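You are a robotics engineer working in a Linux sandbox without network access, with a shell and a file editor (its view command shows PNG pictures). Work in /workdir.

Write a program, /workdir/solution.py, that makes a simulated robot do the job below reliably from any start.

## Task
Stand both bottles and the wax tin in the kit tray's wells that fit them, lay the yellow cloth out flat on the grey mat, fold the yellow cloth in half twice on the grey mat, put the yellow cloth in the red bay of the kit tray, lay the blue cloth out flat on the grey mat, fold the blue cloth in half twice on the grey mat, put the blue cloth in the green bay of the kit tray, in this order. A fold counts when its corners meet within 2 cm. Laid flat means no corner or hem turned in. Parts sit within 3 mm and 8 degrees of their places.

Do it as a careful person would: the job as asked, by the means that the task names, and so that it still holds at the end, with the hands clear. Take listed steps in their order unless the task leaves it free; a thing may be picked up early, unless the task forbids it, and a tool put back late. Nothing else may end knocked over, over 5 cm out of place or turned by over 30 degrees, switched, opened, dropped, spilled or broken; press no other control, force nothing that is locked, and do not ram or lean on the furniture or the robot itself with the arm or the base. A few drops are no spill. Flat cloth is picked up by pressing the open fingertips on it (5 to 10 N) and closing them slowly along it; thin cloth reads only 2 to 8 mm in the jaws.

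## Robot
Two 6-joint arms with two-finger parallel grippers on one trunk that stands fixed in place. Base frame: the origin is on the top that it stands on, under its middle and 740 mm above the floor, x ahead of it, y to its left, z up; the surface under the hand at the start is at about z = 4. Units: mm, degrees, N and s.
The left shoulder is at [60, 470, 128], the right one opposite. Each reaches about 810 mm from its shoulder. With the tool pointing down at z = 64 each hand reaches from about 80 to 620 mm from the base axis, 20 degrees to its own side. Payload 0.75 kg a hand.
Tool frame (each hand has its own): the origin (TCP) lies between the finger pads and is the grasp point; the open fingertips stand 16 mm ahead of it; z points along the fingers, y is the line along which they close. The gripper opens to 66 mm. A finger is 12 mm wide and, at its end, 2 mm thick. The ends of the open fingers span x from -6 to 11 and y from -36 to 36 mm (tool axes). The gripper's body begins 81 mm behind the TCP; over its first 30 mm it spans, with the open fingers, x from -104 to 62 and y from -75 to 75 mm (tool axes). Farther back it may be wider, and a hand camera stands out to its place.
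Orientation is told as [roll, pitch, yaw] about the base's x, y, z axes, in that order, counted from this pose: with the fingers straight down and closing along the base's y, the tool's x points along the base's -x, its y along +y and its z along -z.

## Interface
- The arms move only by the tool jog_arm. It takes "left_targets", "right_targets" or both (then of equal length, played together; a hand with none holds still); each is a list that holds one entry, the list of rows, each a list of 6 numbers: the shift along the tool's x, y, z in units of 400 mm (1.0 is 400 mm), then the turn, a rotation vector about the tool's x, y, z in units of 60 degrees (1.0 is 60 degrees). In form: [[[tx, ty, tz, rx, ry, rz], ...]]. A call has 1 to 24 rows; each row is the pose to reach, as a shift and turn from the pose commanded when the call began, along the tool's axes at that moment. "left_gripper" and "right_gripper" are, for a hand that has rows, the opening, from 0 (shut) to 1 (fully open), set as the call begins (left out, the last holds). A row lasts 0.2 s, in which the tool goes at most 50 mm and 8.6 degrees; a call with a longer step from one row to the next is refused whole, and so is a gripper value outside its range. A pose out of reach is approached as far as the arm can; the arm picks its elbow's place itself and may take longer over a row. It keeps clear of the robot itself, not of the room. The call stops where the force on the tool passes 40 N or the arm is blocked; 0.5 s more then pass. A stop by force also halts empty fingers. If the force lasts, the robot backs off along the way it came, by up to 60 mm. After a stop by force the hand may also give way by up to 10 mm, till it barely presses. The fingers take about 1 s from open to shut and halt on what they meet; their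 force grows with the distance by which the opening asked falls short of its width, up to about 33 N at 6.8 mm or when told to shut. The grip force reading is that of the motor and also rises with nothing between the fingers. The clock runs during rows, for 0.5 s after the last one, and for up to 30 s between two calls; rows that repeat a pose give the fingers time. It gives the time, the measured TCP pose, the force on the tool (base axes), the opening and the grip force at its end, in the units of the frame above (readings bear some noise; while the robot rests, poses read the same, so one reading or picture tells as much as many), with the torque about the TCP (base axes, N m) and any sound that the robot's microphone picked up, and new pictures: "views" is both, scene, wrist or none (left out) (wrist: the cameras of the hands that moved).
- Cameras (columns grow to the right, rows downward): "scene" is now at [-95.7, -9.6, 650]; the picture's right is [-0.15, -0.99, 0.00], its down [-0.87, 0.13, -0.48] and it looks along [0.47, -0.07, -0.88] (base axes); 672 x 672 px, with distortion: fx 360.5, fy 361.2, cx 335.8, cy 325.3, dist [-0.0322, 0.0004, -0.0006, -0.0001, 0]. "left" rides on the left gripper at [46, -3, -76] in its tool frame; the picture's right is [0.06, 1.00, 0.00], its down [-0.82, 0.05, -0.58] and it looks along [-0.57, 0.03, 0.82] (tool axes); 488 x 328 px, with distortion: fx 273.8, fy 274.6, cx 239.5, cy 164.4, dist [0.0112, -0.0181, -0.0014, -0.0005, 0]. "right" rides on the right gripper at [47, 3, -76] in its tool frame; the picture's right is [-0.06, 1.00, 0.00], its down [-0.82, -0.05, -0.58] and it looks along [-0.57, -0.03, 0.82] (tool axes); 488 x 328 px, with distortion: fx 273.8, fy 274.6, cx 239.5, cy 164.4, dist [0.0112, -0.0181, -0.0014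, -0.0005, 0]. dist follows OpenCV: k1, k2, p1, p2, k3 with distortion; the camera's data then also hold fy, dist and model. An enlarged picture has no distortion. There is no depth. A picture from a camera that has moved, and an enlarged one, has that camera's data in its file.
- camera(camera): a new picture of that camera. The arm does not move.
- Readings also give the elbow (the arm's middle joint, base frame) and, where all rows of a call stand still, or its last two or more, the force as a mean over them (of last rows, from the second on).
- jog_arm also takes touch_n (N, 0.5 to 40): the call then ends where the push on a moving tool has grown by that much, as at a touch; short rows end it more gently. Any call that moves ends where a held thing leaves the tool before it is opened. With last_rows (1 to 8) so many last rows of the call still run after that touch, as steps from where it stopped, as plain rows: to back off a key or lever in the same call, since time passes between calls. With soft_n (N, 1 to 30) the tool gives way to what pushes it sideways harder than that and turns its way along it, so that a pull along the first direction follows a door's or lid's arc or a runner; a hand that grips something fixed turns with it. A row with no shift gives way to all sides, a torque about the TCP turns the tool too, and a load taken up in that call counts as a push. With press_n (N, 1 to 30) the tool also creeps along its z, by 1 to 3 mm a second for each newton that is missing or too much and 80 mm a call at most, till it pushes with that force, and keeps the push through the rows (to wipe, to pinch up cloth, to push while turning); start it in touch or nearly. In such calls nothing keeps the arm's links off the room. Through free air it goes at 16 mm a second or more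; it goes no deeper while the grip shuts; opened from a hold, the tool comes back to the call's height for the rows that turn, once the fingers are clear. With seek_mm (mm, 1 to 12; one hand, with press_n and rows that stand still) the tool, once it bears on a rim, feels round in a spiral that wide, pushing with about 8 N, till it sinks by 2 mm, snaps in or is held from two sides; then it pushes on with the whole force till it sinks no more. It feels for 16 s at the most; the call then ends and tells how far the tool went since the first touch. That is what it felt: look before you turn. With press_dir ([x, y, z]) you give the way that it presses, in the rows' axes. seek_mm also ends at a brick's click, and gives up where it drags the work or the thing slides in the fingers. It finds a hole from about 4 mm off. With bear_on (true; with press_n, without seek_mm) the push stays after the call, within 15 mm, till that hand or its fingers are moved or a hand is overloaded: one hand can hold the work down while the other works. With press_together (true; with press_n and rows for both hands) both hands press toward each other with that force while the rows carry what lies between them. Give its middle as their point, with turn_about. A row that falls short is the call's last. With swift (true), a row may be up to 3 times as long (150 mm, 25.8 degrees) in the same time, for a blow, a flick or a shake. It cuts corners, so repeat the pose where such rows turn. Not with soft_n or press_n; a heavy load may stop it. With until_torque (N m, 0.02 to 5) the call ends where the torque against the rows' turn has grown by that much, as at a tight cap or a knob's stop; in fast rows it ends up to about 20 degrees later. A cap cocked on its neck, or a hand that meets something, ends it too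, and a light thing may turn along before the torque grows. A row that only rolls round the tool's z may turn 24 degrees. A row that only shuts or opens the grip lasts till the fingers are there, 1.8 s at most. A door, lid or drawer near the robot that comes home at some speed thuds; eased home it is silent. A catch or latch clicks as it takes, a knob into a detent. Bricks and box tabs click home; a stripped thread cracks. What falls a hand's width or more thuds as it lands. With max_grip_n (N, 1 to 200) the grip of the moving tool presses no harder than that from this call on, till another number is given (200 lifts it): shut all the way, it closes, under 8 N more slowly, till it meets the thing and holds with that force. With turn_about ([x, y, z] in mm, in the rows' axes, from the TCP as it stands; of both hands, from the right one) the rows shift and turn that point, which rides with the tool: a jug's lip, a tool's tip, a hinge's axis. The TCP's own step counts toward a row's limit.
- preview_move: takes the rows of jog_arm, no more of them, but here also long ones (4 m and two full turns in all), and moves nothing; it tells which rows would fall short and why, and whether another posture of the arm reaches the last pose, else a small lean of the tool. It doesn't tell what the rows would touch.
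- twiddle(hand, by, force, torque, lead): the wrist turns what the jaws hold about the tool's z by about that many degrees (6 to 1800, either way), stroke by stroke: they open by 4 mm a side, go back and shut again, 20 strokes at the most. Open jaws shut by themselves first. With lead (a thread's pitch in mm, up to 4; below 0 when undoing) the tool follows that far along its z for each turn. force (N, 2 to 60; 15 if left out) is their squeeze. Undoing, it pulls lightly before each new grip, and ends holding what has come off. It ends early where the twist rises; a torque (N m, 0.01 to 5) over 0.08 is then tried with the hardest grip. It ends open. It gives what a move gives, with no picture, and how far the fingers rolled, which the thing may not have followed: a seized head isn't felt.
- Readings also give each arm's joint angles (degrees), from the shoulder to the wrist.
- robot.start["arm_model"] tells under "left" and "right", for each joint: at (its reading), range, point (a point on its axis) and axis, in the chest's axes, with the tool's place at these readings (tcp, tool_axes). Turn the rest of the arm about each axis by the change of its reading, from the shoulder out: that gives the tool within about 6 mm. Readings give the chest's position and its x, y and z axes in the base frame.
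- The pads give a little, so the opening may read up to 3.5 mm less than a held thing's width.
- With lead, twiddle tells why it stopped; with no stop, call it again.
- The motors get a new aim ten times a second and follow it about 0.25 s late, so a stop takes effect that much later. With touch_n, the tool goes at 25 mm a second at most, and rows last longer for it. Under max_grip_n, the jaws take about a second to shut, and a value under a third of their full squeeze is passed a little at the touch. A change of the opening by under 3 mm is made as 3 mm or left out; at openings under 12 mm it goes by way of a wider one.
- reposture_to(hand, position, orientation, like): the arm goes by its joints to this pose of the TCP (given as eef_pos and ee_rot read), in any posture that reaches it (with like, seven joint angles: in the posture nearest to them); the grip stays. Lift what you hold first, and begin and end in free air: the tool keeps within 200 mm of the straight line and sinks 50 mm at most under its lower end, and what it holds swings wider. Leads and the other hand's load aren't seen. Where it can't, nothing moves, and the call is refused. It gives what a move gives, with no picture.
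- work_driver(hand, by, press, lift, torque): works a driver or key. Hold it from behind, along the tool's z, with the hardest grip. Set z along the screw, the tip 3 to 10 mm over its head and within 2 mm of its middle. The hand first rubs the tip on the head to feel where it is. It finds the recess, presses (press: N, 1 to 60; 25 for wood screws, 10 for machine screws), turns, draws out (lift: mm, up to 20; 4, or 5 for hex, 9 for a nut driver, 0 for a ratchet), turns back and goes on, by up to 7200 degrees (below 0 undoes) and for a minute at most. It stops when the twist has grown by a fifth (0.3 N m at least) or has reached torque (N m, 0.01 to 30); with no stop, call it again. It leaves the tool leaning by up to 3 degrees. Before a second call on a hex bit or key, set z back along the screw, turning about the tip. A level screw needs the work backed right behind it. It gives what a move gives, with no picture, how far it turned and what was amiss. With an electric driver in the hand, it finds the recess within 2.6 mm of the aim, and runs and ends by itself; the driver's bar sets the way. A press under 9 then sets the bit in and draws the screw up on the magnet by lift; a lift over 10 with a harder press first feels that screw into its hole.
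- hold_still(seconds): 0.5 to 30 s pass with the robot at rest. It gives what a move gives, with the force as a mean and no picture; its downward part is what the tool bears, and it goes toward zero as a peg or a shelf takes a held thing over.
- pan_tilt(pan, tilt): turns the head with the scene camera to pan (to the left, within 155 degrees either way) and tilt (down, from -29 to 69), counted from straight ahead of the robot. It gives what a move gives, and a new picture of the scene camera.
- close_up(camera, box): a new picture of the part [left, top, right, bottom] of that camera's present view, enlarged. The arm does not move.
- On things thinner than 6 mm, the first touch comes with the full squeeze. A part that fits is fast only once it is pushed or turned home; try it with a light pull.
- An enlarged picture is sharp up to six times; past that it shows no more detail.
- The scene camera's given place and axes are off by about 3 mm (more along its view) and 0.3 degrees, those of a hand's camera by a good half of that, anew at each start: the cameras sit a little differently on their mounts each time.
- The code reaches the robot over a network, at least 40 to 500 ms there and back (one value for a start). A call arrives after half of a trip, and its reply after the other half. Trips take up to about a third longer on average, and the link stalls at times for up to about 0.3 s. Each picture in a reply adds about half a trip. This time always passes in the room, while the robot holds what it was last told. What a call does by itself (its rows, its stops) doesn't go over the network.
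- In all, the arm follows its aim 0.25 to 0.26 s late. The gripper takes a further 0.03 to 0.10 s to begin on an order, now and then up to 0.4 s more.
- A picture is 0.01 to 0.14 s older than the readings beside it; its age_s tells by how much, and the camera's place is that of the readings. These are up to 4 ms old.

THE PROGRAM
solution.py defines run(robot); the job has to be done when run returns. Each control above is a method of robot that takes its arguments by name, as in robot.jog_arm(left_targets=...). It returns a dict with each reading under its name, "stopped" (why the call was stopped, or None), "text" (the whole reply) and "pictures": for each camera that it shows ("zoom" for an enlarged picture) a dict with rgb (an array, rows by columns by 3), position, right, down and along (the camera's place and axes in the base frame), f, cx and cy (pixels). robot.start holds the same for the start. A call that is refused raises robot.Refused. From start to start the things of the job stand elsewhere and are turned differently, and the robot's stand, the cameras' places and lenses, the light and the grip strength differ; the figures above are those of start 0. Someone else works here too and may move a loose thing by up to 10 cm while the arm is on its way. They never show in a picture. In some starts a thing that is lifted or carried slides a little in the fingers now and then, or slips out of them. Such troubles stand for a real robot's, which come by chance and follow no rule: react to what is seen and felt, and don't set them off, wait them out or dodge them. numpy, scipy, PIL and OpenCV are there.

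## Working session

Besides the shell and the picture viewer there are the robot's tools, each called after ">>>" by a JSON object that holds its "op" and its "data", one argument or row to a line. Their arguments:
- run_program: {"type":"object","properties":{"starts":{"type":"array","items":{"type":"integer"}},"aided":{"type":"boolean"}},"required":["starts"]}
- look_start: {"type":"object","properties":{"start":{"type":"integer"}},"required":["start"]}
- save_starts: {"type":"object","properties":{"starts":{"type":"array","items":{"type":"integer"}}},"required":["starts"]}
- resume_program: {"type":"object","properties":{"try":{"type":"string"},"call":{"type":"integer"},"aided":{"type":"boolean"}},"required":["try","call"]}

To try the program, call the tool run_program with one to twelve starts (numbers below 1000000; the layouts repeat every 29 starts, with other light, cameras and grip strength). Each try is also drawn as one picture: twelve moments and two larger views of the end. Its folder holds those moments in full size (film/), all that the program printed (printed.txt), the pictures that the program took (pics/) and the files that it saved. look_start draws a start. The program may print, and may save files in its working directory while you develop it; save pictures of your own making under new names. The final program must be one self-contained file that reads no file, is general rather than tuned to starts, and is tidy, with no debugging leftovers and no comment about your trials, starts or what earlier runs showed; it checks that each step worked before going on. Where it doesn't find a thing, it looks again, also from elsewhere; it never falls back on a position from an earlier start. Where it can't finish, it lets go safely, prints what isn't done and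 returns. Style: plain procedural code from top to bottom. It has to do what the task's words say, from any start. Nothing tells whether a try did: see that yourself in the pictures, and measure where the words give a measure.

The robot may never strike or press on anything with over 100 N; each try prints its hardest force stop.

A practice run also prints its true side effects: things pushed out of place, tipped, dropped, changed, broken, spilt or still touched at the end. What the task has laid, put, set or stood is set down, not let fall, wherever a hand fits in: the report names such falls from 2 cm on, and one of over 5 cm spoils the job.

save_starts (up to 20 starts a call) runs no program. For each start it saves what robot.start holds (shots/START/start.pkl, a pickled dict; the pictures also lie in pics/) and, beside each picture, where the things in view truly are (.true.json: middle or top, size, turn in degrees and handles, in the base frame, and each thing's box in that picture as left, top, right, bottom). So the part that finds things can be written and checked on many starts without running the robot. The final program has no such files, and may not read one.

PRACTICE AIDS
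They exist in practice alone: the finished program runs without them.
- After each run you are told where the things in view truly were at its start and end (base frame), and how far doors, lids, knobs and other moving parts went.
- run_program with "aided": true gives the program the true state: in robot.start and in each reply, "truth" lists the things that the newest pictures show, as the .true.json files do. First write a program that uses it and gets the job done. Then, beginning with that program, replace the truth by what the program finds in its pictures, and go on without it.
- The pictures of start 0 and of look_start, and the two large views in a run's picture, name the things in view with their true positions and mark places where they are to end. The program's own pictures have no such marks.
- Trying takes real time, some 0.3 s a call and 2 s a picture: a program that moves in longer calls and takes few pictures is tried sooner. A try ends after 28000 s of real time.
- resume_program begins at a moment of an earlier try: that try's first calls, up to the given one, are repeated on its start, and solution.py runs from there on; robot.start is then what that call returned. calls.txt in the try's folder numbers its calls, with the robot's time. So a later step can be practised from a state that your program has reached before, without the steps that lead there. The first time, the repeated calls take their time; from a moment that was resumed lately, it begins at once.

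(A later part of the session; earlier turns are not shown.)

```bash
cd /workdir; cat src/p5_hold.py
```

```text
# ---------------------------------------------------------------- holding cloth

HAND_BOXES = np.array([[[-20, -36, -45], [15, 36, 16]], [[-35, -62, -81], [30, 62, -45]], [[25, -24, -81], [66, 24, -58]],
                       [[-45, -75, -135], [68, 75, -81]], [[-122, -28, -150], [-45, 28, -81]],
                       [[-50, -50, -240], [50, 50, -135]]], float)
HAND_POINTS = np.vstack([np.stack(np.meshgrid(*np.linspace(*box, 4).T), -1).reshape(-1, 3) for box in HAND_BOXES])
OPTION = {}


def clearance(poses):
    """Room between the two grippers."""
    room = []
    for a, b in ((poses["left"], poses["right"]), (poses["right"], poses["left"])):
        points = ((HAND_POINTS @ axes_of(a).T + a[:3] - b[:3]) @ axes_of(b))[:, None]
        outside = np.maximum(np.maximum(HAND_BOXES[:, 0] - points, points - HAND_BOXES[:, 1]), 0)
        room.append(np.linalg.norm(outside, axis=2).min())
    return min(room)


def surface(place):
    """Height of the top under a place: the mat or the table."""
    mat = state["mat"]
    local = turn_z(-mat[2])[:2, :2] @ (np.asarray(place)[:2] - mat[:2])
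    return MAT_TOP if np.abs(local).max() < MAT_SIZE / 2 else 0.0


def tip_pose(point, yaw, lean=(0.0, 0.0)):
    """The pose whose fingertips are at point."""
    p = pose(point, point[2], yaw, lean)
    return shifted(p, -TIP * axes_of(p)[:, 2])


def tip_of(p):
    return p[:3] + TIP * axes_of(p)[:, 2]


def holding_pose(hand, point, yaw, tilt=(0.0, 0.0), least=(0.0, 0.0)):
    """Fingertips at point and leaning by least and by what the reach leaves of tilt, or away from the shoulder."""
    out = outward(hand, point)
    ways = [(lean, share) for lean in range(0, 76, 3) for share in (1, 0.85, 0.7, 0.5, 0.25, 0)[:6 if np.any(tilt) else 1]]
    for lean, share in sorted(ways, key=lambda way: way[0] - 30 * way[1]):
        p = tip_pose(point, np.clip(yaw, out - 150, out + 150), lean * toward(out) + share * np.array(tilt) + least)
        if reachable(hand, p, 14) and (HAND_POINTS[64:] @ axes_of(p)[2]).min() + p[2] > 14:
            return p
    raise Setback("out of reach")


def holding_poses(points, yaws, tilts=None, least=0):
    """Poses for both hands, leaning apart by least, or as far as they need."""
    middle = np.mean(list(points.values()), 0)
    for apart in range(least, 45, 4):
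        poses = {hand: holding_pose(hand, point, yaws[hand], tilts[hand] if tilts else (0, 0), apart * unit((middle - point)[:2]))
                 for hand, point in points.items()}
        if clearance(poses) > 16:
            return poses
    raise Setback("no room for both hands")


def pinch_pose(hand, place, yaw, least=0):
    """Both fingertips level on the top at place, or None if that is out of reach."""
    out = outward(hand, place)
    yaw = out + wrap(yaw - out)
    way = toward(yaw) * np.sign(toward(yaw) @ toward(out))
    for lean in range(least, 41, 4):
        slant = np.sin(np.radians(lean))
        p = tip_pose(np.r_[place[:2] + 12 * slant * way, surface(place) + 6 * slant], yaw, lean * way)
        if reachable(hand, p, 14) and reachable(hand, shifted(p, [0, 0, 70]), 4):
            return p
    return None


def press(hands, rows, gaps=None, force=5, **options):
    stay(hands, rows, gaps, press_n=force, **options)


def descend(poses, heights, **options):
    """Come down over the poses by way of these heights, making up for the joints' lag on each leg."""
    for height in heights:
        for hand in poses:
            resync(hand)
        move({hand: shifted(p, [0, 0, height]) for hand, p in poses.items()}, pace=max(8, height * 1.5), **(options if height == heights[-1] else {}))


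def jaw_line(p, inward):
    """The level direction along which the jaws close, counted the way that inward points."""
    line = unit(axes_of(p)[:2, 1])
    return line * np.sign(line @ inward)


def holds(hands):
    return all(gap(hand) > 0.55 for hand in hands)


def touch_down(poses, heights, force):
    """Come down on the poses until the fingertips press with that force. An arm is the stiffer the nearer its hand is."""
    descend(poses, heights)
    for hand in poses:
        resync(hand)
    move({hand: shifted(p, [0, 0, -distance(p, state["arm"][hand]["shoulder"]) ** 2 / 55000]) for hand, p in poses.items()}, pace=7)
    for rows in (3, 2):
        press(poses, rows, force=force)


def pinch(poses, widths, inwards, force=7, sweep=1.0):
    """Press the open fingertips on the cloth; the inner one pins it while the outer one sweeps its edge up.

    A hand that feels nothing bites deeper, leaning more on the finger that slid. Returns by how much it bit deeper.
    """
    inwards = {hand: jaw_line(p, inwards[hand]) for hand, p in poses.items()}
    deeper, tilts, empty = dict.fromkeys(poses, 0), dict.fromkeys(poses, 1.2 * sweep), list(poses)
    travel(raised(poses, 70), widths)
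    for more in (0, 4, 10):
        wider = {hand: min(widths[hand] + more, FULL_GAP) for hand in empty}
        if more:
            rise(empty, 30)
            stay(empty, 2, wider)
        touch_down({hand: shifted(poses[hand], np.r_[sweep * more / 2 * inwards[hand], 0, 0, tilts[hand] * inwards[hand]])
                    for hand in empty}, (32, 14), force)
        before = {hand: where(hand) for hand in empty}
        follow({hand: [shifted(before[hand], np.r_[sweep * (wider[hand] / 2 + 3) * inwards[hand], -2] * share) for share in (0.7, 1, 1)]
                for hand in empty}, dict.fromkeys(empty, 0), press_n=force)
        stay(empty, 2, dict.fromkeys(empty, 0))
        print("   PINCH", more, [(hand[0], gap(hand), round((where(hand) - before[hand])[:2] @ inwards[hand])) for hand in empty])
        deeper.update(dict.fromkeys(empty, more))
        empty = [hand for hand in empty if not holds([hand])]
        if not empty:
            return deeper
        for hand in empty:
            tilts[hand] += np.sign((where(hand) - before[hand])[:2] @ inwards[hand]) * (1.2 if more else 2)
    raise Setback("the cloth was not caught")


def carry(*steps, **options):
    """Move the hands that hold cloth through steps, each of which holds a pose for each hand."""
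    stopped = move({hand: [step[hand] for step in steps] for hand in steps[0]}, **options)
    if stopped or not all(gap(hand) > 0.15 for hand in steps[0]):
        raise Setback(stopped or "the cloth slipped out")


def raised(poses, by):
    return {hand: shifted(p, [0, 0, by]) for hand, p in poses.items()}


def rise(hands, by=80):
    move({hand: shifted(state["aim"][hand], [0, 0, by]) for hand in hands}, pace=20)


def let_go():
    """Lower what the hands still hold, open them and draw them up."""
    for hand in HANDS:
        resync(hand)
    for hand in HANDS:
        point, p = tip_of(where(hand)), where(hand)
        if holds([hand]) and gap(hand) < 14 and point[2] > 45:
            move({hand: shifted(p, [0, 0, 40 - point[2]])}, pace=25)
    stay(HANDS, 3, dict.fromkeys(HANDS, 30))
    move({hand: at_height(state["aim"][hand], max(state["aim"][hand][2], 140)) for hand in HANDS}, pace=25)


def glide(poses, by):
    """Shift the hands from the poses at a steady height. A soft joint that turns back lets the hand sag at first."""
    for share, sag in ((1 / 3, 5.5), (2 / 3, 2), (1, 0)):
        for hand in poses:
            resync(hand)
        move({hand: shifted(p, np.r_[share * by[hand], sag * np.clip(0.2 - unit(by[hand]) @ toward(outward(hand, p)), 0, 1)])
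              for hand, p in poses.items()}, pace=8)


def set_down(poses, inwards, stroke):
    """Bring the held edges down to their poses, open the jaws a little and slide them off outwards."""
    descend(poses, (8, 0))
    stay(poses, 2, dict.fromkeys(poses, 13))
    glide(poses, {hand: -(stroke + 8) * jaw_line(p, inwards[hand]) for hand, p in poses.items()})
    rise(poses, 70)


def flat_pinch(hand, place, line):
    """The handiest pose with both fingertips on the top at place and the jaws along line."""
    ways = [p for p in (pinch_pose(hand, place, heading(line) + turn) for turn in (90, -90)) if p is not None]
    if not ways:
        raise Setback("out of reach")
    return min(ways, key=lambda p: abs(p[3] - outward(hand, place)))


def iron(tips, starts):
    """Stroke two opposite corners flat from so far inside them, each while the other hand holds the cloth down."""
    inwards = {hand: tip["inward"] for hand, tip in tips.items()}
    poses = {hand: flat_pinch(hand, tip["place"] + starts[hand] * inwards[hand], inwards[hand]) for hand, tip in tips.items()}
    if travel(raised(poses, 60), dict.fromkeys(HANDS, 0)):
        raise Setback("the way was blocked")
    touch_down(poses, (22,), 2)
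    for hand in HANDS:
        glide({hand: at_height(poses[hand], where(hand)[2] + 3)}, {hand: -(starts[hand] - 3) * inwards[hand]})
        press([hand], 4, force=3)
    print("   STROKE", [round((tip_of(where(hand))[:2] - tips[hand]["place"]) @ inwards[hand]) for hand in HANDS])
    if OPTION["crimp"]:
        rise(HANDS, 35)
        poses = {hand: flat_pinch(hand, tip["place"] + 29 * inwards[hand], inwards[hand]) for hand, tip in tips.items()}
        move(raised(poses, 35), gaps=dict.fromkeys(HANDS, 36))
        touch_down(poses, (16,), 4)
        press(HANDS, 3, dict.fromkeys(HANDS, 36 - OPTION["crimp"]), force=4)
    rise(HANDS, 70)


def slide(shape, by):
    """Press a closed fingertip of each hand on the flat cloth and draw it along."""
    ahead = shape["corners"].mean(0) + [85 * by[0] / np.abs(by).sum(), 0]
    places = {hand: ahead + [0, 100 * SIDE[hand]] for hand in HANDS}
    poses = {hand: flat_pinch(hand, places[hand], [0, 1]) for hand in HANDS}
    travel(raised(poses, 60), dict.fromkeys(poses, 0))
    touch_down(poses, (20,), 3)
    move({hand: shifted(state["aim"][hand], by + 4 * unit(by)) for hand in poses}, pace=8, press_n=3)
    rise(poses, 60)


def pull_taut():
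    """Draw the hands apart until the cloth between them is taut. Returns how far apart the fingertips then are."""
    for hand in ("left", "right", "left"):
        before = where(hand)
        apart = axes_of(state["aim"][hand]).T @ [0, SIDE[hand], 0]
        stay([hand], 14, press_n=2, press_dir=apart.round(4).tolist())
        if distance(before, where(hand)) < 25:
            break
    return distance(*[tip_of(where(hand)) for hand in HANDS])
```

```bash
cd /workdir; cat src/p6_spread.py
```

```text
# ---------------------------------------------------------------- spreading a cloth

def bite_of(tip):
    """How far inside and outside a tip the two fingers come down."""
    return tip.get("bite") or (34.0, 9.0)


def corner_pinches(hand, tip):
    """The ways in which a hand can pinch a tip of the cloth, as (cost, pose), best first."""
    bite = bite_of(tip)
    place = tip["place"] + tip["inward"] * (bite[0] - bite[1]) / 2
    ways = []
    for skew in (0, 25, -25, 50, -50):
        for yaw in heading(tip["inward"]) + skew + np.array([90, -90]):
            for least in (0, 8, 16, 24):
                p = pinch_pose(hand, place, yaw, least)
                if p is not None and off_tray(place + np.outer([-1, 1], toward(yaw + 90)) * sum(bite) / 2).min() > 14:
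                    ways.append((abs(skew) / 25 + np.linalg.norm(p[4:]) / 30 + abs(p[3] - outward(hand, place)) / 200, p))
    return sorted(ways, key=lambda way: way[0])


def landing_yaw(hand, p, inward, turn, way):
    """The yaw that lays a corner, pinched at p, with its other face up, once the cloth is turned and faces way along x."""
    facing_way = turn + wrap(heading([way, 0]) - heading(jaw_line(p, inward)) - turn)
    return p[3] + facing_way + 45 * way * SIDE[hand]


def pair_pinch(tips, middle):
    """The cost, the poses at which the hands pinch their tips together, and the yaws at which they lay them; or None."""
    across = tips["left"]["place"] - tips["right"]["place"]
    turn, way = wrap(90 - heading(across)), np.sign(cross(middle - tips["right"]["place"], across))
    ways = {hand: [] for hand in HANDS}
    for hand in HANDS:
        for cost, p in corner_pinches(hand, tips[hand]):
            yaw = landing_yaw(hand, p, tips[hand]["inward"], turn, way)
            twist = abs(yaw - outward(hand, state["mat"][:2] + [0, 110 * SIDE[hand]]))
            if twist < 135:
                ways[hand].append((cost + twist / 400, p, yaw))
    for left, right in sorted(((a, b) for a in ways["left"] for b in ways["right"]), key=lambda pair: pair[0][0] ** 2 + pair[1][0] ** 2)[:300]:
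        poses = {"left": left[1], "right": right[1]}
        closed = {hand: shifted(p, 18 * jaw_line(p, tips[hand]["inward"])) for hand, p in poses.items()}
        if clearance(closed) > 10 and clearance(poses) > 10:
            return {"cost": left[0] + right[0], "tips": tips, "turn": turn, "way": way,
                    "poses": poses, "yaws": {"left": left[2], "right": right[2]}}
    return None


def pair_merit(a, b, size, round_trip):
    """How likely two tips are neighbouring corners: clean ones, with one straight hem between them."""
    walk = abs(wrap(a["index"] - b["index"], round_trip))
    return (np.hypot(a["clean"], 0.2) * np.hypot(b["clean"], 0.2) * (distance(a["place"], b["place"]) / walk) ** 3
            * np.interp(walk / size, [0.5, 0.95, 1.04, 1.12], [0.2, 1, 1, 0.03]))


def stretched(plan, middle, z, span, share=1.0):
    """The hands' poses with the cloth between them, when they have made that share of the turn which lines it up."""
    half = span / 2 * toward(90 - (1 - share) * plan["turn"])
    return holding_poses({hand: np.r_[middle + SIDE[hand] * half, z] for hand in HANDS},
                         {hand: p[3] + share * (plan["yaws"][hand] - p[3]) for hand, p in plan["poses"].items()})


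def lifting_steps(plan, size):
    """The steps from a pinch of two tips to where the cloth hangs free over the mat."""
    ends = [tip["place"] + bite_of(tip)[0] * jaw_line(plan["poses"][hand], tip["inward"]) for hand, tip in plan["tips"].items()]
    between, over = np.mean(ends, 0), np.array([np.clip(state["mat"][0], 300, 360), state["mat"][1]])
    return [stretched(plan, between + share * (over - between), z, distance(*ends) - 12, share)
            for share, z in ((0, 90), (0.25, 190), (0.5, size + 10), (0.75, size + 30), (1, size + 30))]


def best_pair(shape, tips, size):
    """The best way to take two tips together, with its merit; or None."""
    pairs = [(pair_merit(a, b, size, len(shape["outline"])), a, b) for a in tips for b in tips
             if a["place"][1] - b["place"][1] > -0.25 * distance(a["place"], b["place"]) and distance(a["place"], b["place"]) > 100]
    best = None
    for merit, a, b in sorted(pairs, key=lambda pair: -pair[0])[:10]:
        if best and best["merit"] > merit:
            break
        plan = pair_pinch({"left": a, "right": b}, shape["middle"])
        if plan and (not best or merit / (1 + plan["cost"] / 4) > best["merit"]):
            try:
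                best = dict(plan, merit=merit / (1 + plan["cost"] / 4), lift=lifting_steps(plan, size))
            except Setback:
                continue
    return best


def corner_tips(shape):
    """The corners of a shape's quadrilateral as tips."""
    corners, tips = shape["corners"], []
    for k, corner in enumerate(corners):
        sides = [unit(corners[k - 3] - corner), unit(corners[k - 1] - corner)]
        tips.append({"place": corner, "sides": sides, "inward": unit(sum(sides)), "clean": 1 / (1 + (shape["missing"][k] / 20) ** 2),
                     "index": np.linalg.norm(shape["outline"] - corner, axis=1).argmin()})
    return tips


def hang_and_trail(shape, size):
    """Lift the cloth by one tip so that it falls open, and draw it out across the mat."""
    options = [(tip["clean"] / (1 + cost / 4), hand, tip, p) for tip in shape["tips"] for hand in HANDS
               for cost, p in corner_pinches(hand, tip)[:1]]
    if not options:
        raise GiveUp("the cloth is out of reach")
    _, hand, tip, p = max(options, key=lambda option: option[0])
    pinch({hand: p}, {hand: sum(bite_of(tip))}, {hand: tip["inward"]})
    mat = state["mat"]
    tail, head = (np.array([215, -110]), np.array([370, 190])) if hand == "left" else (np.array([220, 170]), mat[:2] + [70, -120])
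    yaw = outward(hand, head) + wrap(p[3] + heading(head - tail) - heading(jaw_line(p, tip["inward"])) - outward(hand, head))
    yaw = np.clip(yaw, outward(hand, head) - 130, outward(hand, head) + 130)
    long = 1.36 * size
    carry({hand: shifted(p, [0, 0, 60])}, {hand: holding_pose(hand, [*(0.8 * p[:2] + 0.2 * tail), long], (p[3] + yaw) / 2)},
          {hand: holding_pose(hand, [*tail, long + 20], yaw)}, pace=30, rest=3)
    tilt = 25 * unit(tail - head)
    carry(*[{hand: holding_pose(hand, [*(tail + share * (head - tail)), z], yaw, share * tilt)}
            for share, z in ((0.2, long - 70), (0.75, 70), (1, 30))], pace=25)
    set_down({hand: holding_pose(hand, [*head, surface(head) + 8], yaw, tilt)}, {hand: unit(tail - head)}, bite_of(tip)[0])
    return [(head + 20 * unit(head - tail), tip["clean"])]


def pinch_pair(plan):
    return pinch(plan["poses"], {hand: sum(bite_of(plan["tips"][hand])) for hand in HANDS}, {hand: plan["tips"][hand]["inward"] for hand in HANDS})


def lay_middle():
    """The place on the mat at which both hands reach a flat cloth best."""
    mat = state["mat"]
    return mat[:2] + np.clip([370, -25] - mat[:2], -12, 12)


def stretch_and_lay(plan, size):
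    """Lift the cloth by two tips, stretch it between the hands and draw it down on the mat, over the mat's edge."""
    pinch_pair(plan)
    carry(*plan["lift"], pace=30)
    taut = pull_taut() - 4
    span, middle, way = min(taut, size - 20), lay_middle(), plan["way"]
    inset = np.clip((size - span) / 2, 15, 30)
    start = np.array([max(state["mat"][0] - way * (MAT_SIZE / 2 + 55), 135 if span > 170 else 220), middle[1]])
    end = middle + [way * (size / 2 - inset - 10), 0]
    print("   SPAN", round(taut), "way", way, [gap(hand) for hand in HANDS])
    carry(stretched(plan, start - [way * 15, 0], size + 30, span), pace=25, rest=3)
    places = {hand: end + [0, SIDE[hand] * span / 2] for hand in HANDS}
    inwards = {hand: unit([-way, -SIDE[hand]]) for hand in HANDS}
    downs = holding_poses({hand: np.r_[places[hand], MAT_TOP + 8] for hand in HANDS}, plan["yaws"],
                          {hand: 25 * inwards[hand] for hand in HANDS})
    carry(*[stretched(plan, start + [way * far, 0], size - drop, span) for far, drop in ((0, 10), (50, 45), (110, 95))],
          stretched(plan, end - [way * 70, 0], 65, span), raised(downs, 16), pace=20)
    set_down(downs, inwards, 1.4 * inset)
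    return [(places[hand] - 25 * inwards[hand], plan["tips"][hand]["clean"] * (1 if size - 80 < taut < size - 20 else 0.4)) for hand in HANDS]


def on_mat(points, margin=0.0):
    mat = state["mat"]
    return np.abs((np.asarray(points) - mat[:2]) @ turn_z(mat[2])[:2, :2]).max() < MAT_SIZE / 2 - margin


def nearly_flat(shape, size):
    return np.abs(shape["sides"] / size - 1).max() < 0.08 and shape["area"] > 0.88 * size ** 2


def lies_flat(shape, size):
    return np.abs(shape["sides"] / size - 1).max() < 0.04 and shape["ragged"] < 10 and shape["missing"].max() < 12


def iron_corners(shape, least):
    """Iron each pair of opposite corners of which one falls short by more than least."""
    tips = corner_tips(shape)
    for ends in ({"left": 0, "right": 2}, {"left": 3, "right": 1}):
        if shape["missing"][list(ends.values())].max() > least:
            iron({hand: tips[k] for hand, k in ends.items()}, {hand: np.clip(2 * shape["missing"][k] + 22, 48, 85) for hand, k in ends.items()})


def spread(colour, rounds=14, known=()):
    """Lay a cloth out flat on the mat. Returns its shape."""
    size, ironed = CLOTH_SIZE[colour], 0
    for _ in range(rounds):
        shape = see_cloth(colour)
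        try:
            if nearly_flat(shape, size) and abs(heading(shape["corners"][0] - shape["corners"][1]) - 90) < 20:
                middle = shape["corners"].mean(0)
                if not on_mat(shape["corners"], 2) or distance(middle, lay_middle()) > 32:
                    slide(shape, lay_middle() - middle)
                    continue
                if ironed and lies_flat(shape, size):
                    return shape
                if ironed < 2:
                    iron_corners(shape, 9 if ironed else -1)
                    ironed += 1
                    continue
            ironed = 0
            for tip in shape["tips"]:
                tip["clean"] = max([tip["clean"]] + [0.6 * clean for place, clean in known if distance(place, tip["place"]) < 30])
            pair = best_pair(shape, shape["tips"], size)
            print("   PAIR", pair and ([t["place"].round().tolist() for t in pair["tips"].values()], round(pair["merit"], 3)))
            if pair and pair["merit"] > (0.04 if known else 0.1):
                known = stretch_and_lay(pair, size)
            else:
                known = hang_and_trail(shape, size)
        except (Setback, state["robot"].Refused) as trouble:
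            print("   SETBACK", trouble)
            let_go()
            known = ()
    raise GiveUp(f"the {colour} cloth would not lie flat")
```

```bash
cd /workdir; cat src/p7_fold.py
```

```text
# ---------------------------------------------------------------- folding and stowing a cloth

def edge_at(shape, place, inward):
    """Where the outline crosses the line through place along inward."""
    offset = shape["outline"] - place
    near = (np.abs(cross(inward, offset)) < 6) & (np.abs(offset @ inward) < 30)
    return place + inward * np.median(offset[near] @ inward) if near.any() else place


def scoop(hand, edge, inward, depth, yaw=None):
    """Take all layers of an edge. Returns the hand's pose, and the place of the cloth that it pins."""
    place = edge + inward * (depth - 8) / 2
    p = flat_pinch(hand, place, inward) if yaw is None else pinch_pose(hand, place, yaw)
    deeper = pinch({hand: shifted(p, np.r_[0, 0, 0, 0, 2.5 * inward])}, {hand: depth + 8}, {hand: inward}, 12)[hand]
    return p, edge + (depth + deeper) * inward


def span_along(shape, place, way):
    """How far the cloth reaches from place along way, backward and forward."""
    offset = shape["outline"] - place
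    along = offset[np.abs(cross(way, offset)) < 6] @ way
    if not len(along):
        raise Setback("the cloth is not where it was")
    return np.array([np.median(along[along < along.min() + 10]), np.median(along[along > along.max() - 10])])


def drape(grips, depths, lean, back, end):
    """Lift the cloth by the crest that the hands hold, so that its halves hang together, and draw it down to end, edges trailing back."""
    places = {hand: tip_of(p)[:2] for hand, p in grips.items()}
    middle, deep = np.mean(list(places.values()), 0), np.mean(list(depths.values()))
    hang = 125 - deep

    def held(centre, z, tilt=0.0, laid=0.0):
        lower = {hand: (depths[hand] - deep) * np.r_[laid * back, laid - 1] for hand in HANDS}
        return holding_poses({hand: np.r_[centre + places[hand] - middle, MAT_TOP + z] + lower[hand] for hand in HANDS},
                             {hand: p[3] for hand, p in grips.items()}, dict.fromkeys(HANDS, tilt * back), lean)

    start = end + (hang + OPTION["drag"]) * back
    carry(held(middle, 70), pace=15)
    for hand in HANDS:
        resync(hand)
    carry(held(middle, hang + 45), held(start + 8 * back, hang + 45), pace=15, rest=2, views="wrist")
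    held_state()
    for hand in HANDS:
        resync(hand)
    stroke = max(depths.values())
    downs = {hand: shifted(p, stroke * back) for hand, p in held(end - stroke * back, 9, 25, 1).items()}
    carry(held(start, hang + 16), held(end + (hang + 8) * back, hang - 16), held(end + 0.64 * hang * back, 0.6 * hang, 8, 0.3),
          held(end + 32 * back, 34, 18, 0.7), raised(downs, 12), pace=15)
    set_down(downs, dict.fromkeys(HANDS, back), stroke)


def leaning_pinch(hand, place, yaw, lean):
    """The pose that leans so, with the lowest point of the fingertips on the mat at place."""
    slant = np.sin(np.radians(np.linalg.norm(lean)))
    return facing(hand, tip_pose(np.r_[place + 12 * slant * unit(lean), MAT_TOP + 6 * slant], yaw, lean))


def fold_flat(shape):
    """Fold the flat cloth about its middle line along x, with the fold to the right."""
    near_left, near_right, far_right, far_left = shape["corners"]
    along, back = unit(far_left + far_right - near_left - near_right), unit(near_left + far_left - near_right - far_right)
    poses = {"left": pinch_pose("left", edge_at(shape, (near_left + near_right) / 2, along) + 14 * along, heading(-along)),
             "right": pinch_pose("right", edge_at(shape, (far_left + far_right) / 2, -along) - 14 * along, heading(along))}
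    if any(p is None for p in poses.values()):
        raise Setback("out of reach")
    pinch(poses, dict.fromkeys(HANDS, 44), dict.fromkeys(HANDS, back), 10, 0)
    drape(poses, dict.fromkeys(HANDS, 20), 0, back, np.array([np.clip(340, state["mat"][0] - 25, state["mat"][0] + 25), -80]))


def fold_again(shape, colour):
    """Fold the folded cloth about its middle line along y, with the fold toward the robot.

    The right hand lifts the closed side and draws it away. That raises a ridge of both layers, which the left hand takes at the open side.
    """
    near_left, near_right, far_right, far_left = shape["corners"]
    back = unit(far_right - near_right)
    across = toward(heading(back) + 90)
    spine = edge_at(shape, (near_right + far_right) / 2, across)
    spine = spine + span_along(shape, spine + 25 * across, back).mean() * back
    length = np.ptp(span_along(shape, spine + 92 * across, back))
    leans = {"left": -32 * across, "right": 32 * across}
    right = leaning_pinch("right", spine + 7 * across, heading(-across), leans["right"])
    pinch({"right": right}, {"right": OPTION["pleat"]}, {"right": back}, 10, 0)
    right = shifted(right, [0, 0, OPTION["tent"]])
    carry({"right": right}, pace=10)
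    for again in (True, True, True, False):
        settle({"right": right}, 2.5, 1)
        seen = cloth_shape(scene_zoom(np.insert(shape["outline"], 2, MAT_TOP, 1)), colour, MAT_TOP + 3, free_table())
        ends = span_along(seen or shape, tip_of(where("right"))[:2] + 79 * across, back)
        lacking = OPTION["surplus"] - (length - np.ptp(ends))
        tent_note(ends, length)
        if not again or (lacking < 5 and abs(ends.mean()) < OPTION["centre"]):
            break
        right = shifted(right, np.clip(ends.mean(), -12, 12) * (OPTION["centre"] < 9) * back - np.clip(0.8 * lacking, 0, 25) * across)
        carry({"right": right}, pace=6)
    right = where("right")
    left = leaning_pinch("left", tip_of(right)[:2] + 96 * across + ends.mean() * back, heading(-across), leans["left"])
    travel(raised({"left": left}, 70), {"left": OPTION["open"]})
    touch_down({"left": left}, (32, 14), 2)
    move({"left": shifted(where("left"), [0, 0, 5])}, pace=5, rest=1)
    print("   HOVER", (tip_of(where("left")) - tip_of(left)).round(1))
    stay(["left"], 6, {"left": 0}, views="wrist")
    print("   RIDGE", gap("left"))
    tent_state(shape)
    if not holds(["left"]):
        raise Setback("the ridge was not caught")
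    depths = {"left": (length - np.ptp(ends)) / 2 + 14, "right": OPTION["pleat"] / 2 - 2}
    end = np.array([285, (tip_of(left) + tip_of(right))[1] / 2])
    drape({"left": left, "right": right}, depths, 32, back, end)


def stow(shape, felt):
    """Take the folded cloth by its spine, turn it to the tray and draw it into its bay."""
    left, right, _, _ = shape["corners"]
    inward, tray, middle = toward(heading(left - right) - 90), state["tray"], shape["corners"].mean(0)
    p, held = scoop("right", edge_at(shape, (left + right) / 2, inward), inward, OPTION["bite"], heading(inward) - 90 + 180 * OPTION["flip"])
    back = toward(tray[2] + 90)
    turn, arm = wrap(heading(back) - heading(inward)), distance(middle, held) + 10
    carry(*[{"right": holding_pose("right", np.r_[middle - (arm + 20 * share) * toward(heading(inward) + share * turn), MAT_TOP + 14], p[3] + share * turn)}
            for share in (0, 0.25, 0.5, 0.75, 1)], pace=12)
    tent_state(shape)
    end = placed(BAYS[felt], tray) - back * (arm - 2)
    yaw = p[3] + turn
    carry({"right": holding_pose("right", np.r_[middle - (arm + 45) * back, 50], yaw)}, {"right": holding_pose("right", np.r_[end + 180 * back, 72], yaw)}, pace=20)
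    resync("right")
    down = facing("right", tip_pose(np.r_[end, TRAY_FLOOR + 12], yaw, -10 * back))
    carry({"right": holding_pose("right", np.r_[end + 60 * back, 66], yaw)}, raised({"right": down}, 20), pace=15)
    set_down({"right": down}, {"right": back}, 12)
```

```bash
cd /workdir; cat src/p4_cloth.py; cat dev/e19.py; cat dev/log1.py; cat dev/common.py; cat dev/build.sh
```

```text
# ---------------------------------------------------------------- seeing cloth

CLOTH_SIZE = {"yellow": 253.0, "blue": 253.0}


def region_mask(camera, corners):
    """The pixels that show the inside of a polygon."""
    border = np.vstack([np.linspace(a, b, 12) for a, b in zip(corners, np.roll(corners, -1, 0))])
    mask = np.zeros(camera["rgb"].shape[:2], np.uint8)
    return cv2.fillPoly(mask, [project(camera, border).round().astype(np.int32)], 1) > 0


def free_table():
    """The table to the left of the tray."""
    near, far = placed([[-TRAY_SIZE[0] / 2, TRAY_SIZE[1] / 2 + 4], [TRAY_SIZE[0] / 2, TRAY_SIZE[1] / 2 + 4]], state["tray"])
    return np.insert([[10, near[1]], near, far, [745, far[1]], [745, 560], [10, 560]], 2, 0, 1)


def cloth_mask(camera, colour, region):
    _, hue, saturation, value = balanced(camera)
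    if colour == "yellow":
        mask = (hue > 34) & (hue < 85) & (saturation > 0.24) & (value > 0.15)
    else:
        mask = (hue > 195) & (hue < 240) & (saturation > 0.22) & (value > 0.12)
    return biggest(opened(mask & region_mask(camera, region), 3))


def cloth_shape(camera, colour, z, region):
    """The cloth's outline at height z (anticlockwise, a point each mm), its area and its tips; None if unseen."""
    mask = cloth_mask(camera, colour, region)
    if mask.sum() < 300:
        return None
    contour = max(cv2.findContours(mask.astype(np.uint8), cv2.RETR_EXTERNAL, cv2.CHAIN_APPROX_NONE)[0], key=len)
    ring = on_plane(camera, gaussian_filter1d(contour[:, 0].astype(float), 1.2, axis=0, mode="wrap"), z)[:, :2]
    area = cv2.contourArea(ring.astype(np.float32), True)
    ring = ring[::1 if area > 0 else -1]
    ring = np.vstack([ring, ring[:1]])
    walked = np.r_[0, np.cumsum(np.linalg.norm(np.diff(ring, axis=0), axis=1))]
    outline = np.stack([np.interp(np.arange(walked[-1]), walked, ring[:, k]) for k in (0, 1)], 1)
    light = cv2.GaussianBlur(camera["rgb"].astype(np.float32).mean(2), (0, 0), 1.5)
    shape = {"outline": outline, "area": abs(area), "middle": on_plane(camera, np.argwhere(mask)[::7, ::-1], z).mean(0)[:2]}
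    shape["tips"] = find_tips(outline, lambda points: sample(light, project(camera, np.insert(points, 2, z, -1))))
    return shape


def fit_line(points):
    """A point on the best line through the points, its way from the first to the last, and the scatter."""
    middle = points.mean(0)
    _, spread, axes = np.linalg.svd(points - middle, full_matrices=False)
    return middle, axes[0] * np.sign(axes[0] @ (points[-1] - points[0])), spread[1] / np.sqrt(len(points))


def cross(a, b):
    return a[..., 0] * b[..., 1] - a[..., 1] * b[..., 0]


def crossing(first, second):
    return first[0] + first[1] * cross(second[0] - first[0], second[1]) / (cross(first[1], second[1]) + 1e-9)


def find_tips(outline, light_at):
    """The pointed places of an outline. Each is rated by how much it looks like a corner of one flat layer."""
    ahead, behind = np.roll(outline, -16, 0) - outline, np.roll(outline, 16, 0) - outline
    angles = np.degrees(np.arctan2(cross(ahead, behind), (ahead * behind).sum(1))) % 360
    tips = []
    for index in np.flatnonzero((angles == minimum_filter1d(angles, 25, mode="wrap")) & (angles < 140)):
        sides = [fit_line(outline.take(index + way * np.arange(5, 28), 0, mode="wrap")) for way in (1, -1)]
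        place, angle = outline[index], (heading(sides[1][1]) - heading(sides[0][1])) % 360
        blunt = distance(crossing(*sides), place)
        spokes = toward(heading(sides[0][1]) + angle * np.linspace(0.18, 0.82, 9)).T
        light = light_at(place + np.arange(9, 34, 2)[:, None, None] * spokes)
        uneven = np.std(light) / np.mean(light)
        flaws = [(angle - 90) / 16, max(blunt - 1.2, 0) / 1.6, (sides[0][2] + sides[1][2]) / 1.2, uneven / 0.05]
        tips.append({"place": place, "index": index, "angle": angle, "sides": [side[1] for side in sides], "flaws": flaws,
                     "inward": toward(heading(sides[0][1]) + angle / 2), "clean": 1 / (1 + np.sum(np.square(flaws)) / 2)})
    return tips


def quadrilateral(outline):
    """The corners (near left, near right, far right, far left) where the outline's four main sides cross."""
    corners = cv2.boxPoints(cv2.minAreaRect(outline.astype(np.float32))).astype(float)
    corners = corners[np.argsort([(heading(corner - corners.mean(0)) - 90) % 360 for corner in corners])]
    for band in (30, 12, 5):
        lines = []
        for a, b in zip(corners, np.roll(corners, -1, 0)):
            along, off = (outline - a) @ unit(b - a) / distance(a, b), cross(unit(b - a), outline - a)
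            near = np.flatnonzero((np.abs(along - 0.5) < 0.38) & (np.abs(off) < band))
            lines.append(fit_line(outline[near[np.argsort(along[near])]]) if len(near) > 20 else (a, unit(b - a)))
        corners = np.array([crossing(lines[k - 1], lines[k]) for k in range(4)])
    return corners


def squared_up(shape):
    """Add to a shape its quadrilateral, the sides' lengths, and how far the outline strays from corners and sides."""
    corners, outline = quadrilateral(shape["outline"]), shape["outline"]
    ends = list(zip(corners, np.roll(corners, -1, 0)))
    off = np.min([cross(unit(b - a), outline - a) for a, b in ends], 0)
    from_corners = np.linalg.norm(outline[:, None] - corners, axis=2)
    return dict(shape, corners=corners, sides=np.array([distance(a, b) for a, b in ends]), missing=from_corners.min(0),
                ragged=np.abs(off[from_corners.min(1) > 25]).max(initial=0))


def see_cloth(colour, lift=1.5):
    """The shape of a cloth that lies on the table, from an enlarged picture."""
    park(*HANDS)
    for _ in range(3):
        rough = cloth_shape(scene_picture(), colour, MAT_TOP, free_table())
        if rough:
            camera = scene_zoom(np.insert(rough["outline"], 2, MAT_TOP, 1))
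            shape = cloth_shape(camera, colour, surface(rough["middle"]) + lift, free_table())
            if shape and shape["area"] > 0.1 * CLOTH_SIZE[colour] ** 2:
                report(colour, squared_up(shape))
                return squared_up(shape)
    raise GiveUp(f"the {colour} cloth was not found")
def see_stowed(colour,felt):
    park(*HANDS); locate_tray(); b=placed(BAYS[felt],state['tray'])
    scene_zoom(square_of(np.r_[b,0],BAY_SIZE,5)); t=truth(colour+' cloth')
    print('   STOWED',gaps_of(colour),own(colour)[:,2],t['lies_open'],(np.array(t['corners'])[:,:2]+state['shift'][:2]-b).round().tolist(),t['top_z'])
def note(tag,colour):
    c=own(colour)[state['order']]; d=lambda i,j:round(float(np.linalg.norm(c[i]-c[j])))
    print('   OWN',tag,c.round().astype(int).tolist(),'t=%d'%state['reply']['time'],{'flat':'','one':[d(0,1),d(2,3)]}.get(tag,max(gaps_of(colour))))
    return max(d(0,1),d(2,3)) if tag=='one' else max(gaps_of(colour))
def tent_note(ends,length):
    c=own(state['colour'])[state['order']]; h=tip_of(where('right'))
    print('   TENT',h.round().tolist(),'S %.0f off %.1f'%(length-np.ptp(ends),ends.mean()),(c[:,:2]-h[:2]).round().astype(int).tolist())
def tent_state(shape):
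    m=shape['corners'].mean(0); scene_zoom(np.array([[m[0]+a,m[1]+b,z] for a in (-135,135) for b in (-100,100) for z in (0,50)]))
    c=own(state['colour'])[state['order']]; h=tip_of(where('left'))
    if h[2]<60: print('   GRIP',(c[:,:2]-h[:2]).round().astype(int).tolist(),[round(distance(p,h)) for p in c],[round(distance(p,tip_of(where('right')))) for p in c])
def unfold(colour,folds):
    shape=see_cloth(colour,3); tips=[dict(t,bite=(50.,-8.)) for t in corner_tips(shape)]; size=CLOTH_SIZE[colour]
    if folds==1:
        plan=best_pair(shape,[tips[0],tips[3]],size)
        print('   UNFOLD',bool(plan))
        if plan: return stretch_and_lay(plan,size)
    return hang_and_trail(dict(shape,tips=tips[3:]),size)
def attempt(colour,felt,known):
    size=CLOTH_SIZE[colour]
    shape=spread(colour,12,known)
    c=own(colour); state['order']=[int(np.argmin([distance(p,q) for p in c])) for q in shape['corners']]; note('flat',colour)
    print('   FOLD1'); fold_flat(shape)
    shape=see_cloth(colour,3)
    if note('one',colour)>22: return unfold(colour,1)
    print('   FOLD2'); fold_again(shape,colour)
    shape=see_cloth(colour,5)
    if note('two',colour)>(26 if colour=='blue' or state['reply']['time']<330 else 60): return unfold(colour,2)
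    print('   STOW'); locate_tray(); stow(shape,felt); see_stowed(colour,felt); note('bay',colour)
def run(robot):
    setup(robot); k=which(robot); n=0; clock=_tm.time()
    for colour,felt in (('yellow',RED),('blue',GREEN)):
        state['colour']=colour; known=()
        while known is not None:
            if state['reply']['time']>800: return
            OPTION.update(crimp=(0,8)[(k+n)%2],drag=80,pleat=(40,52)[k//6%2],tent=(22,40)[(k//3+n)%2],surplus=(24,36,48)[(k+n)%3],centre=(3,3,3,99)[(k//2+n)%4],open=66,bite=40,flip=0); n+=1
            print('   CASE',k,colour,' '.join(f'{a}={b}' for a,b in OPTION.items())); locate_tray()
            try: known=attempt(colour,felt,known)
            except (Setback,robot.Refused) as e:
                print('   SETBACK',e); let_go(); known=()
            except GiveUp as e:
                print('   GIVEUP',e); let_go(); return
def corner_looks(colour,shape):
    c=own(colour); o=shape['outline']; n=len(o); out=[]
    for i in range(4):
        j=int(np.argmin([distance(p,shape['corners'][i]) for p in c])); eye=state['scene']['position']; q=(eye+(c[j]-eye)*(5.5-eye[2])/(c[j,2]-eye[2]))[:2]
        k=np.linalg.norm(o-q,axis=1).argmin()
        a=min(np.degrees(np.arccos(np.clip(unit(o[(m+9)%n]-o[m%n])@unit(o[(m-9)%n]-o[m%n]),-1,1))) for m in range(k-3,k+4)); d=distance(o[k],q); z=c[j,2]-surface(c[j])
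        out.append(('X' if (a>138 or d>=5) and z<9 else 'U' if (a>125 or d>=5) and z>=9 else 'm' if a>118 else 'o',round(a),round(d),round(z),j))
    return out
def gaps_of(colour):
    c=own(colour); return sorted(round(float(np.linalg.norm(c[i]-c[j]))) for i in range(4) for j in range(i))
def report(colour,shape):
    t=truth(colour+' cloth')
    if not t: print('   SEEN',colour,'area %.2f'%(shape['area']/CLOTH_SIZE[colour]**2),shape['sides'].round(),shape['missing'].round(),round(shape['ragged'])); return
    print('   SEEN',colour,'area %.2f'%(shape['area']/CLOTH_SIZE[colour]**2),shape['sides'].round(),shape['missing'].round(),'rag %.0f'%shape['ragged'],'|',t['lies_open'],'top',t['top_z'],
          ' '.join('%s%d/%d/%d'%c[:4] for c in corner_looks(colour,shape)) if t['lies_open']>0.85 else 'D%s z%s'%(gaps_of(colour),own(colour)[:,2]))
def held_state():
    c=own(state['colour'])
    print('   HOLD',[(h[0],gap(h),(c[np.argmin(np.linalg.norm(c-tip_of(where(h)),axis=1))]-tip_of(where(h))).round().tolist()) for h in HANDS if where(h)[2]<200],c[:,2])
def setup(robot):
    if robot.start['time']>0:
        key=min(RESUME,key=lambda k:abs(k[0]-robot.start['time'])+abs(k[1]-robot.start['left_eef_pos'][0]))
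        state.update(RESUME[key],robot=robot,reply=robot.start); state['resumed']={k:state[k] for k in('mount','scene')}
        for h in HANDS: resync(h)
        print('   RESUMED',state['case'],key,robot.start['time']); return
    wake(robot); park(*HANDS); survey()
    for h in HANDS[::-1]: calibrate_hand(h)
    state['shift']=np.r_[state['mat'][:2]-truth('grey mat')['top'][:2],0]
def which(robot):
    key=[round(v,1) for v in robot.start['left_eef_pos']]
    return KEYS.index(key) if key in KEYS else 0
def own(colour): return np.array(truth(colour+' cloth')['own_corners'])+state['shift']
#!/bin/bash
# build.sh [experiment]  -> solution.py with harness
cd /workdir
if [ -n "$1" ]; then cat $(ls src/p*.py | grep -v p9_) "$@" dev/harness.py > solution.py; else cat src/p*.py dev/harness.py > solution.py; fi
python3 -m py_compile solution.py && rm -rf __pycache__; date
python3 dev/check.py
```

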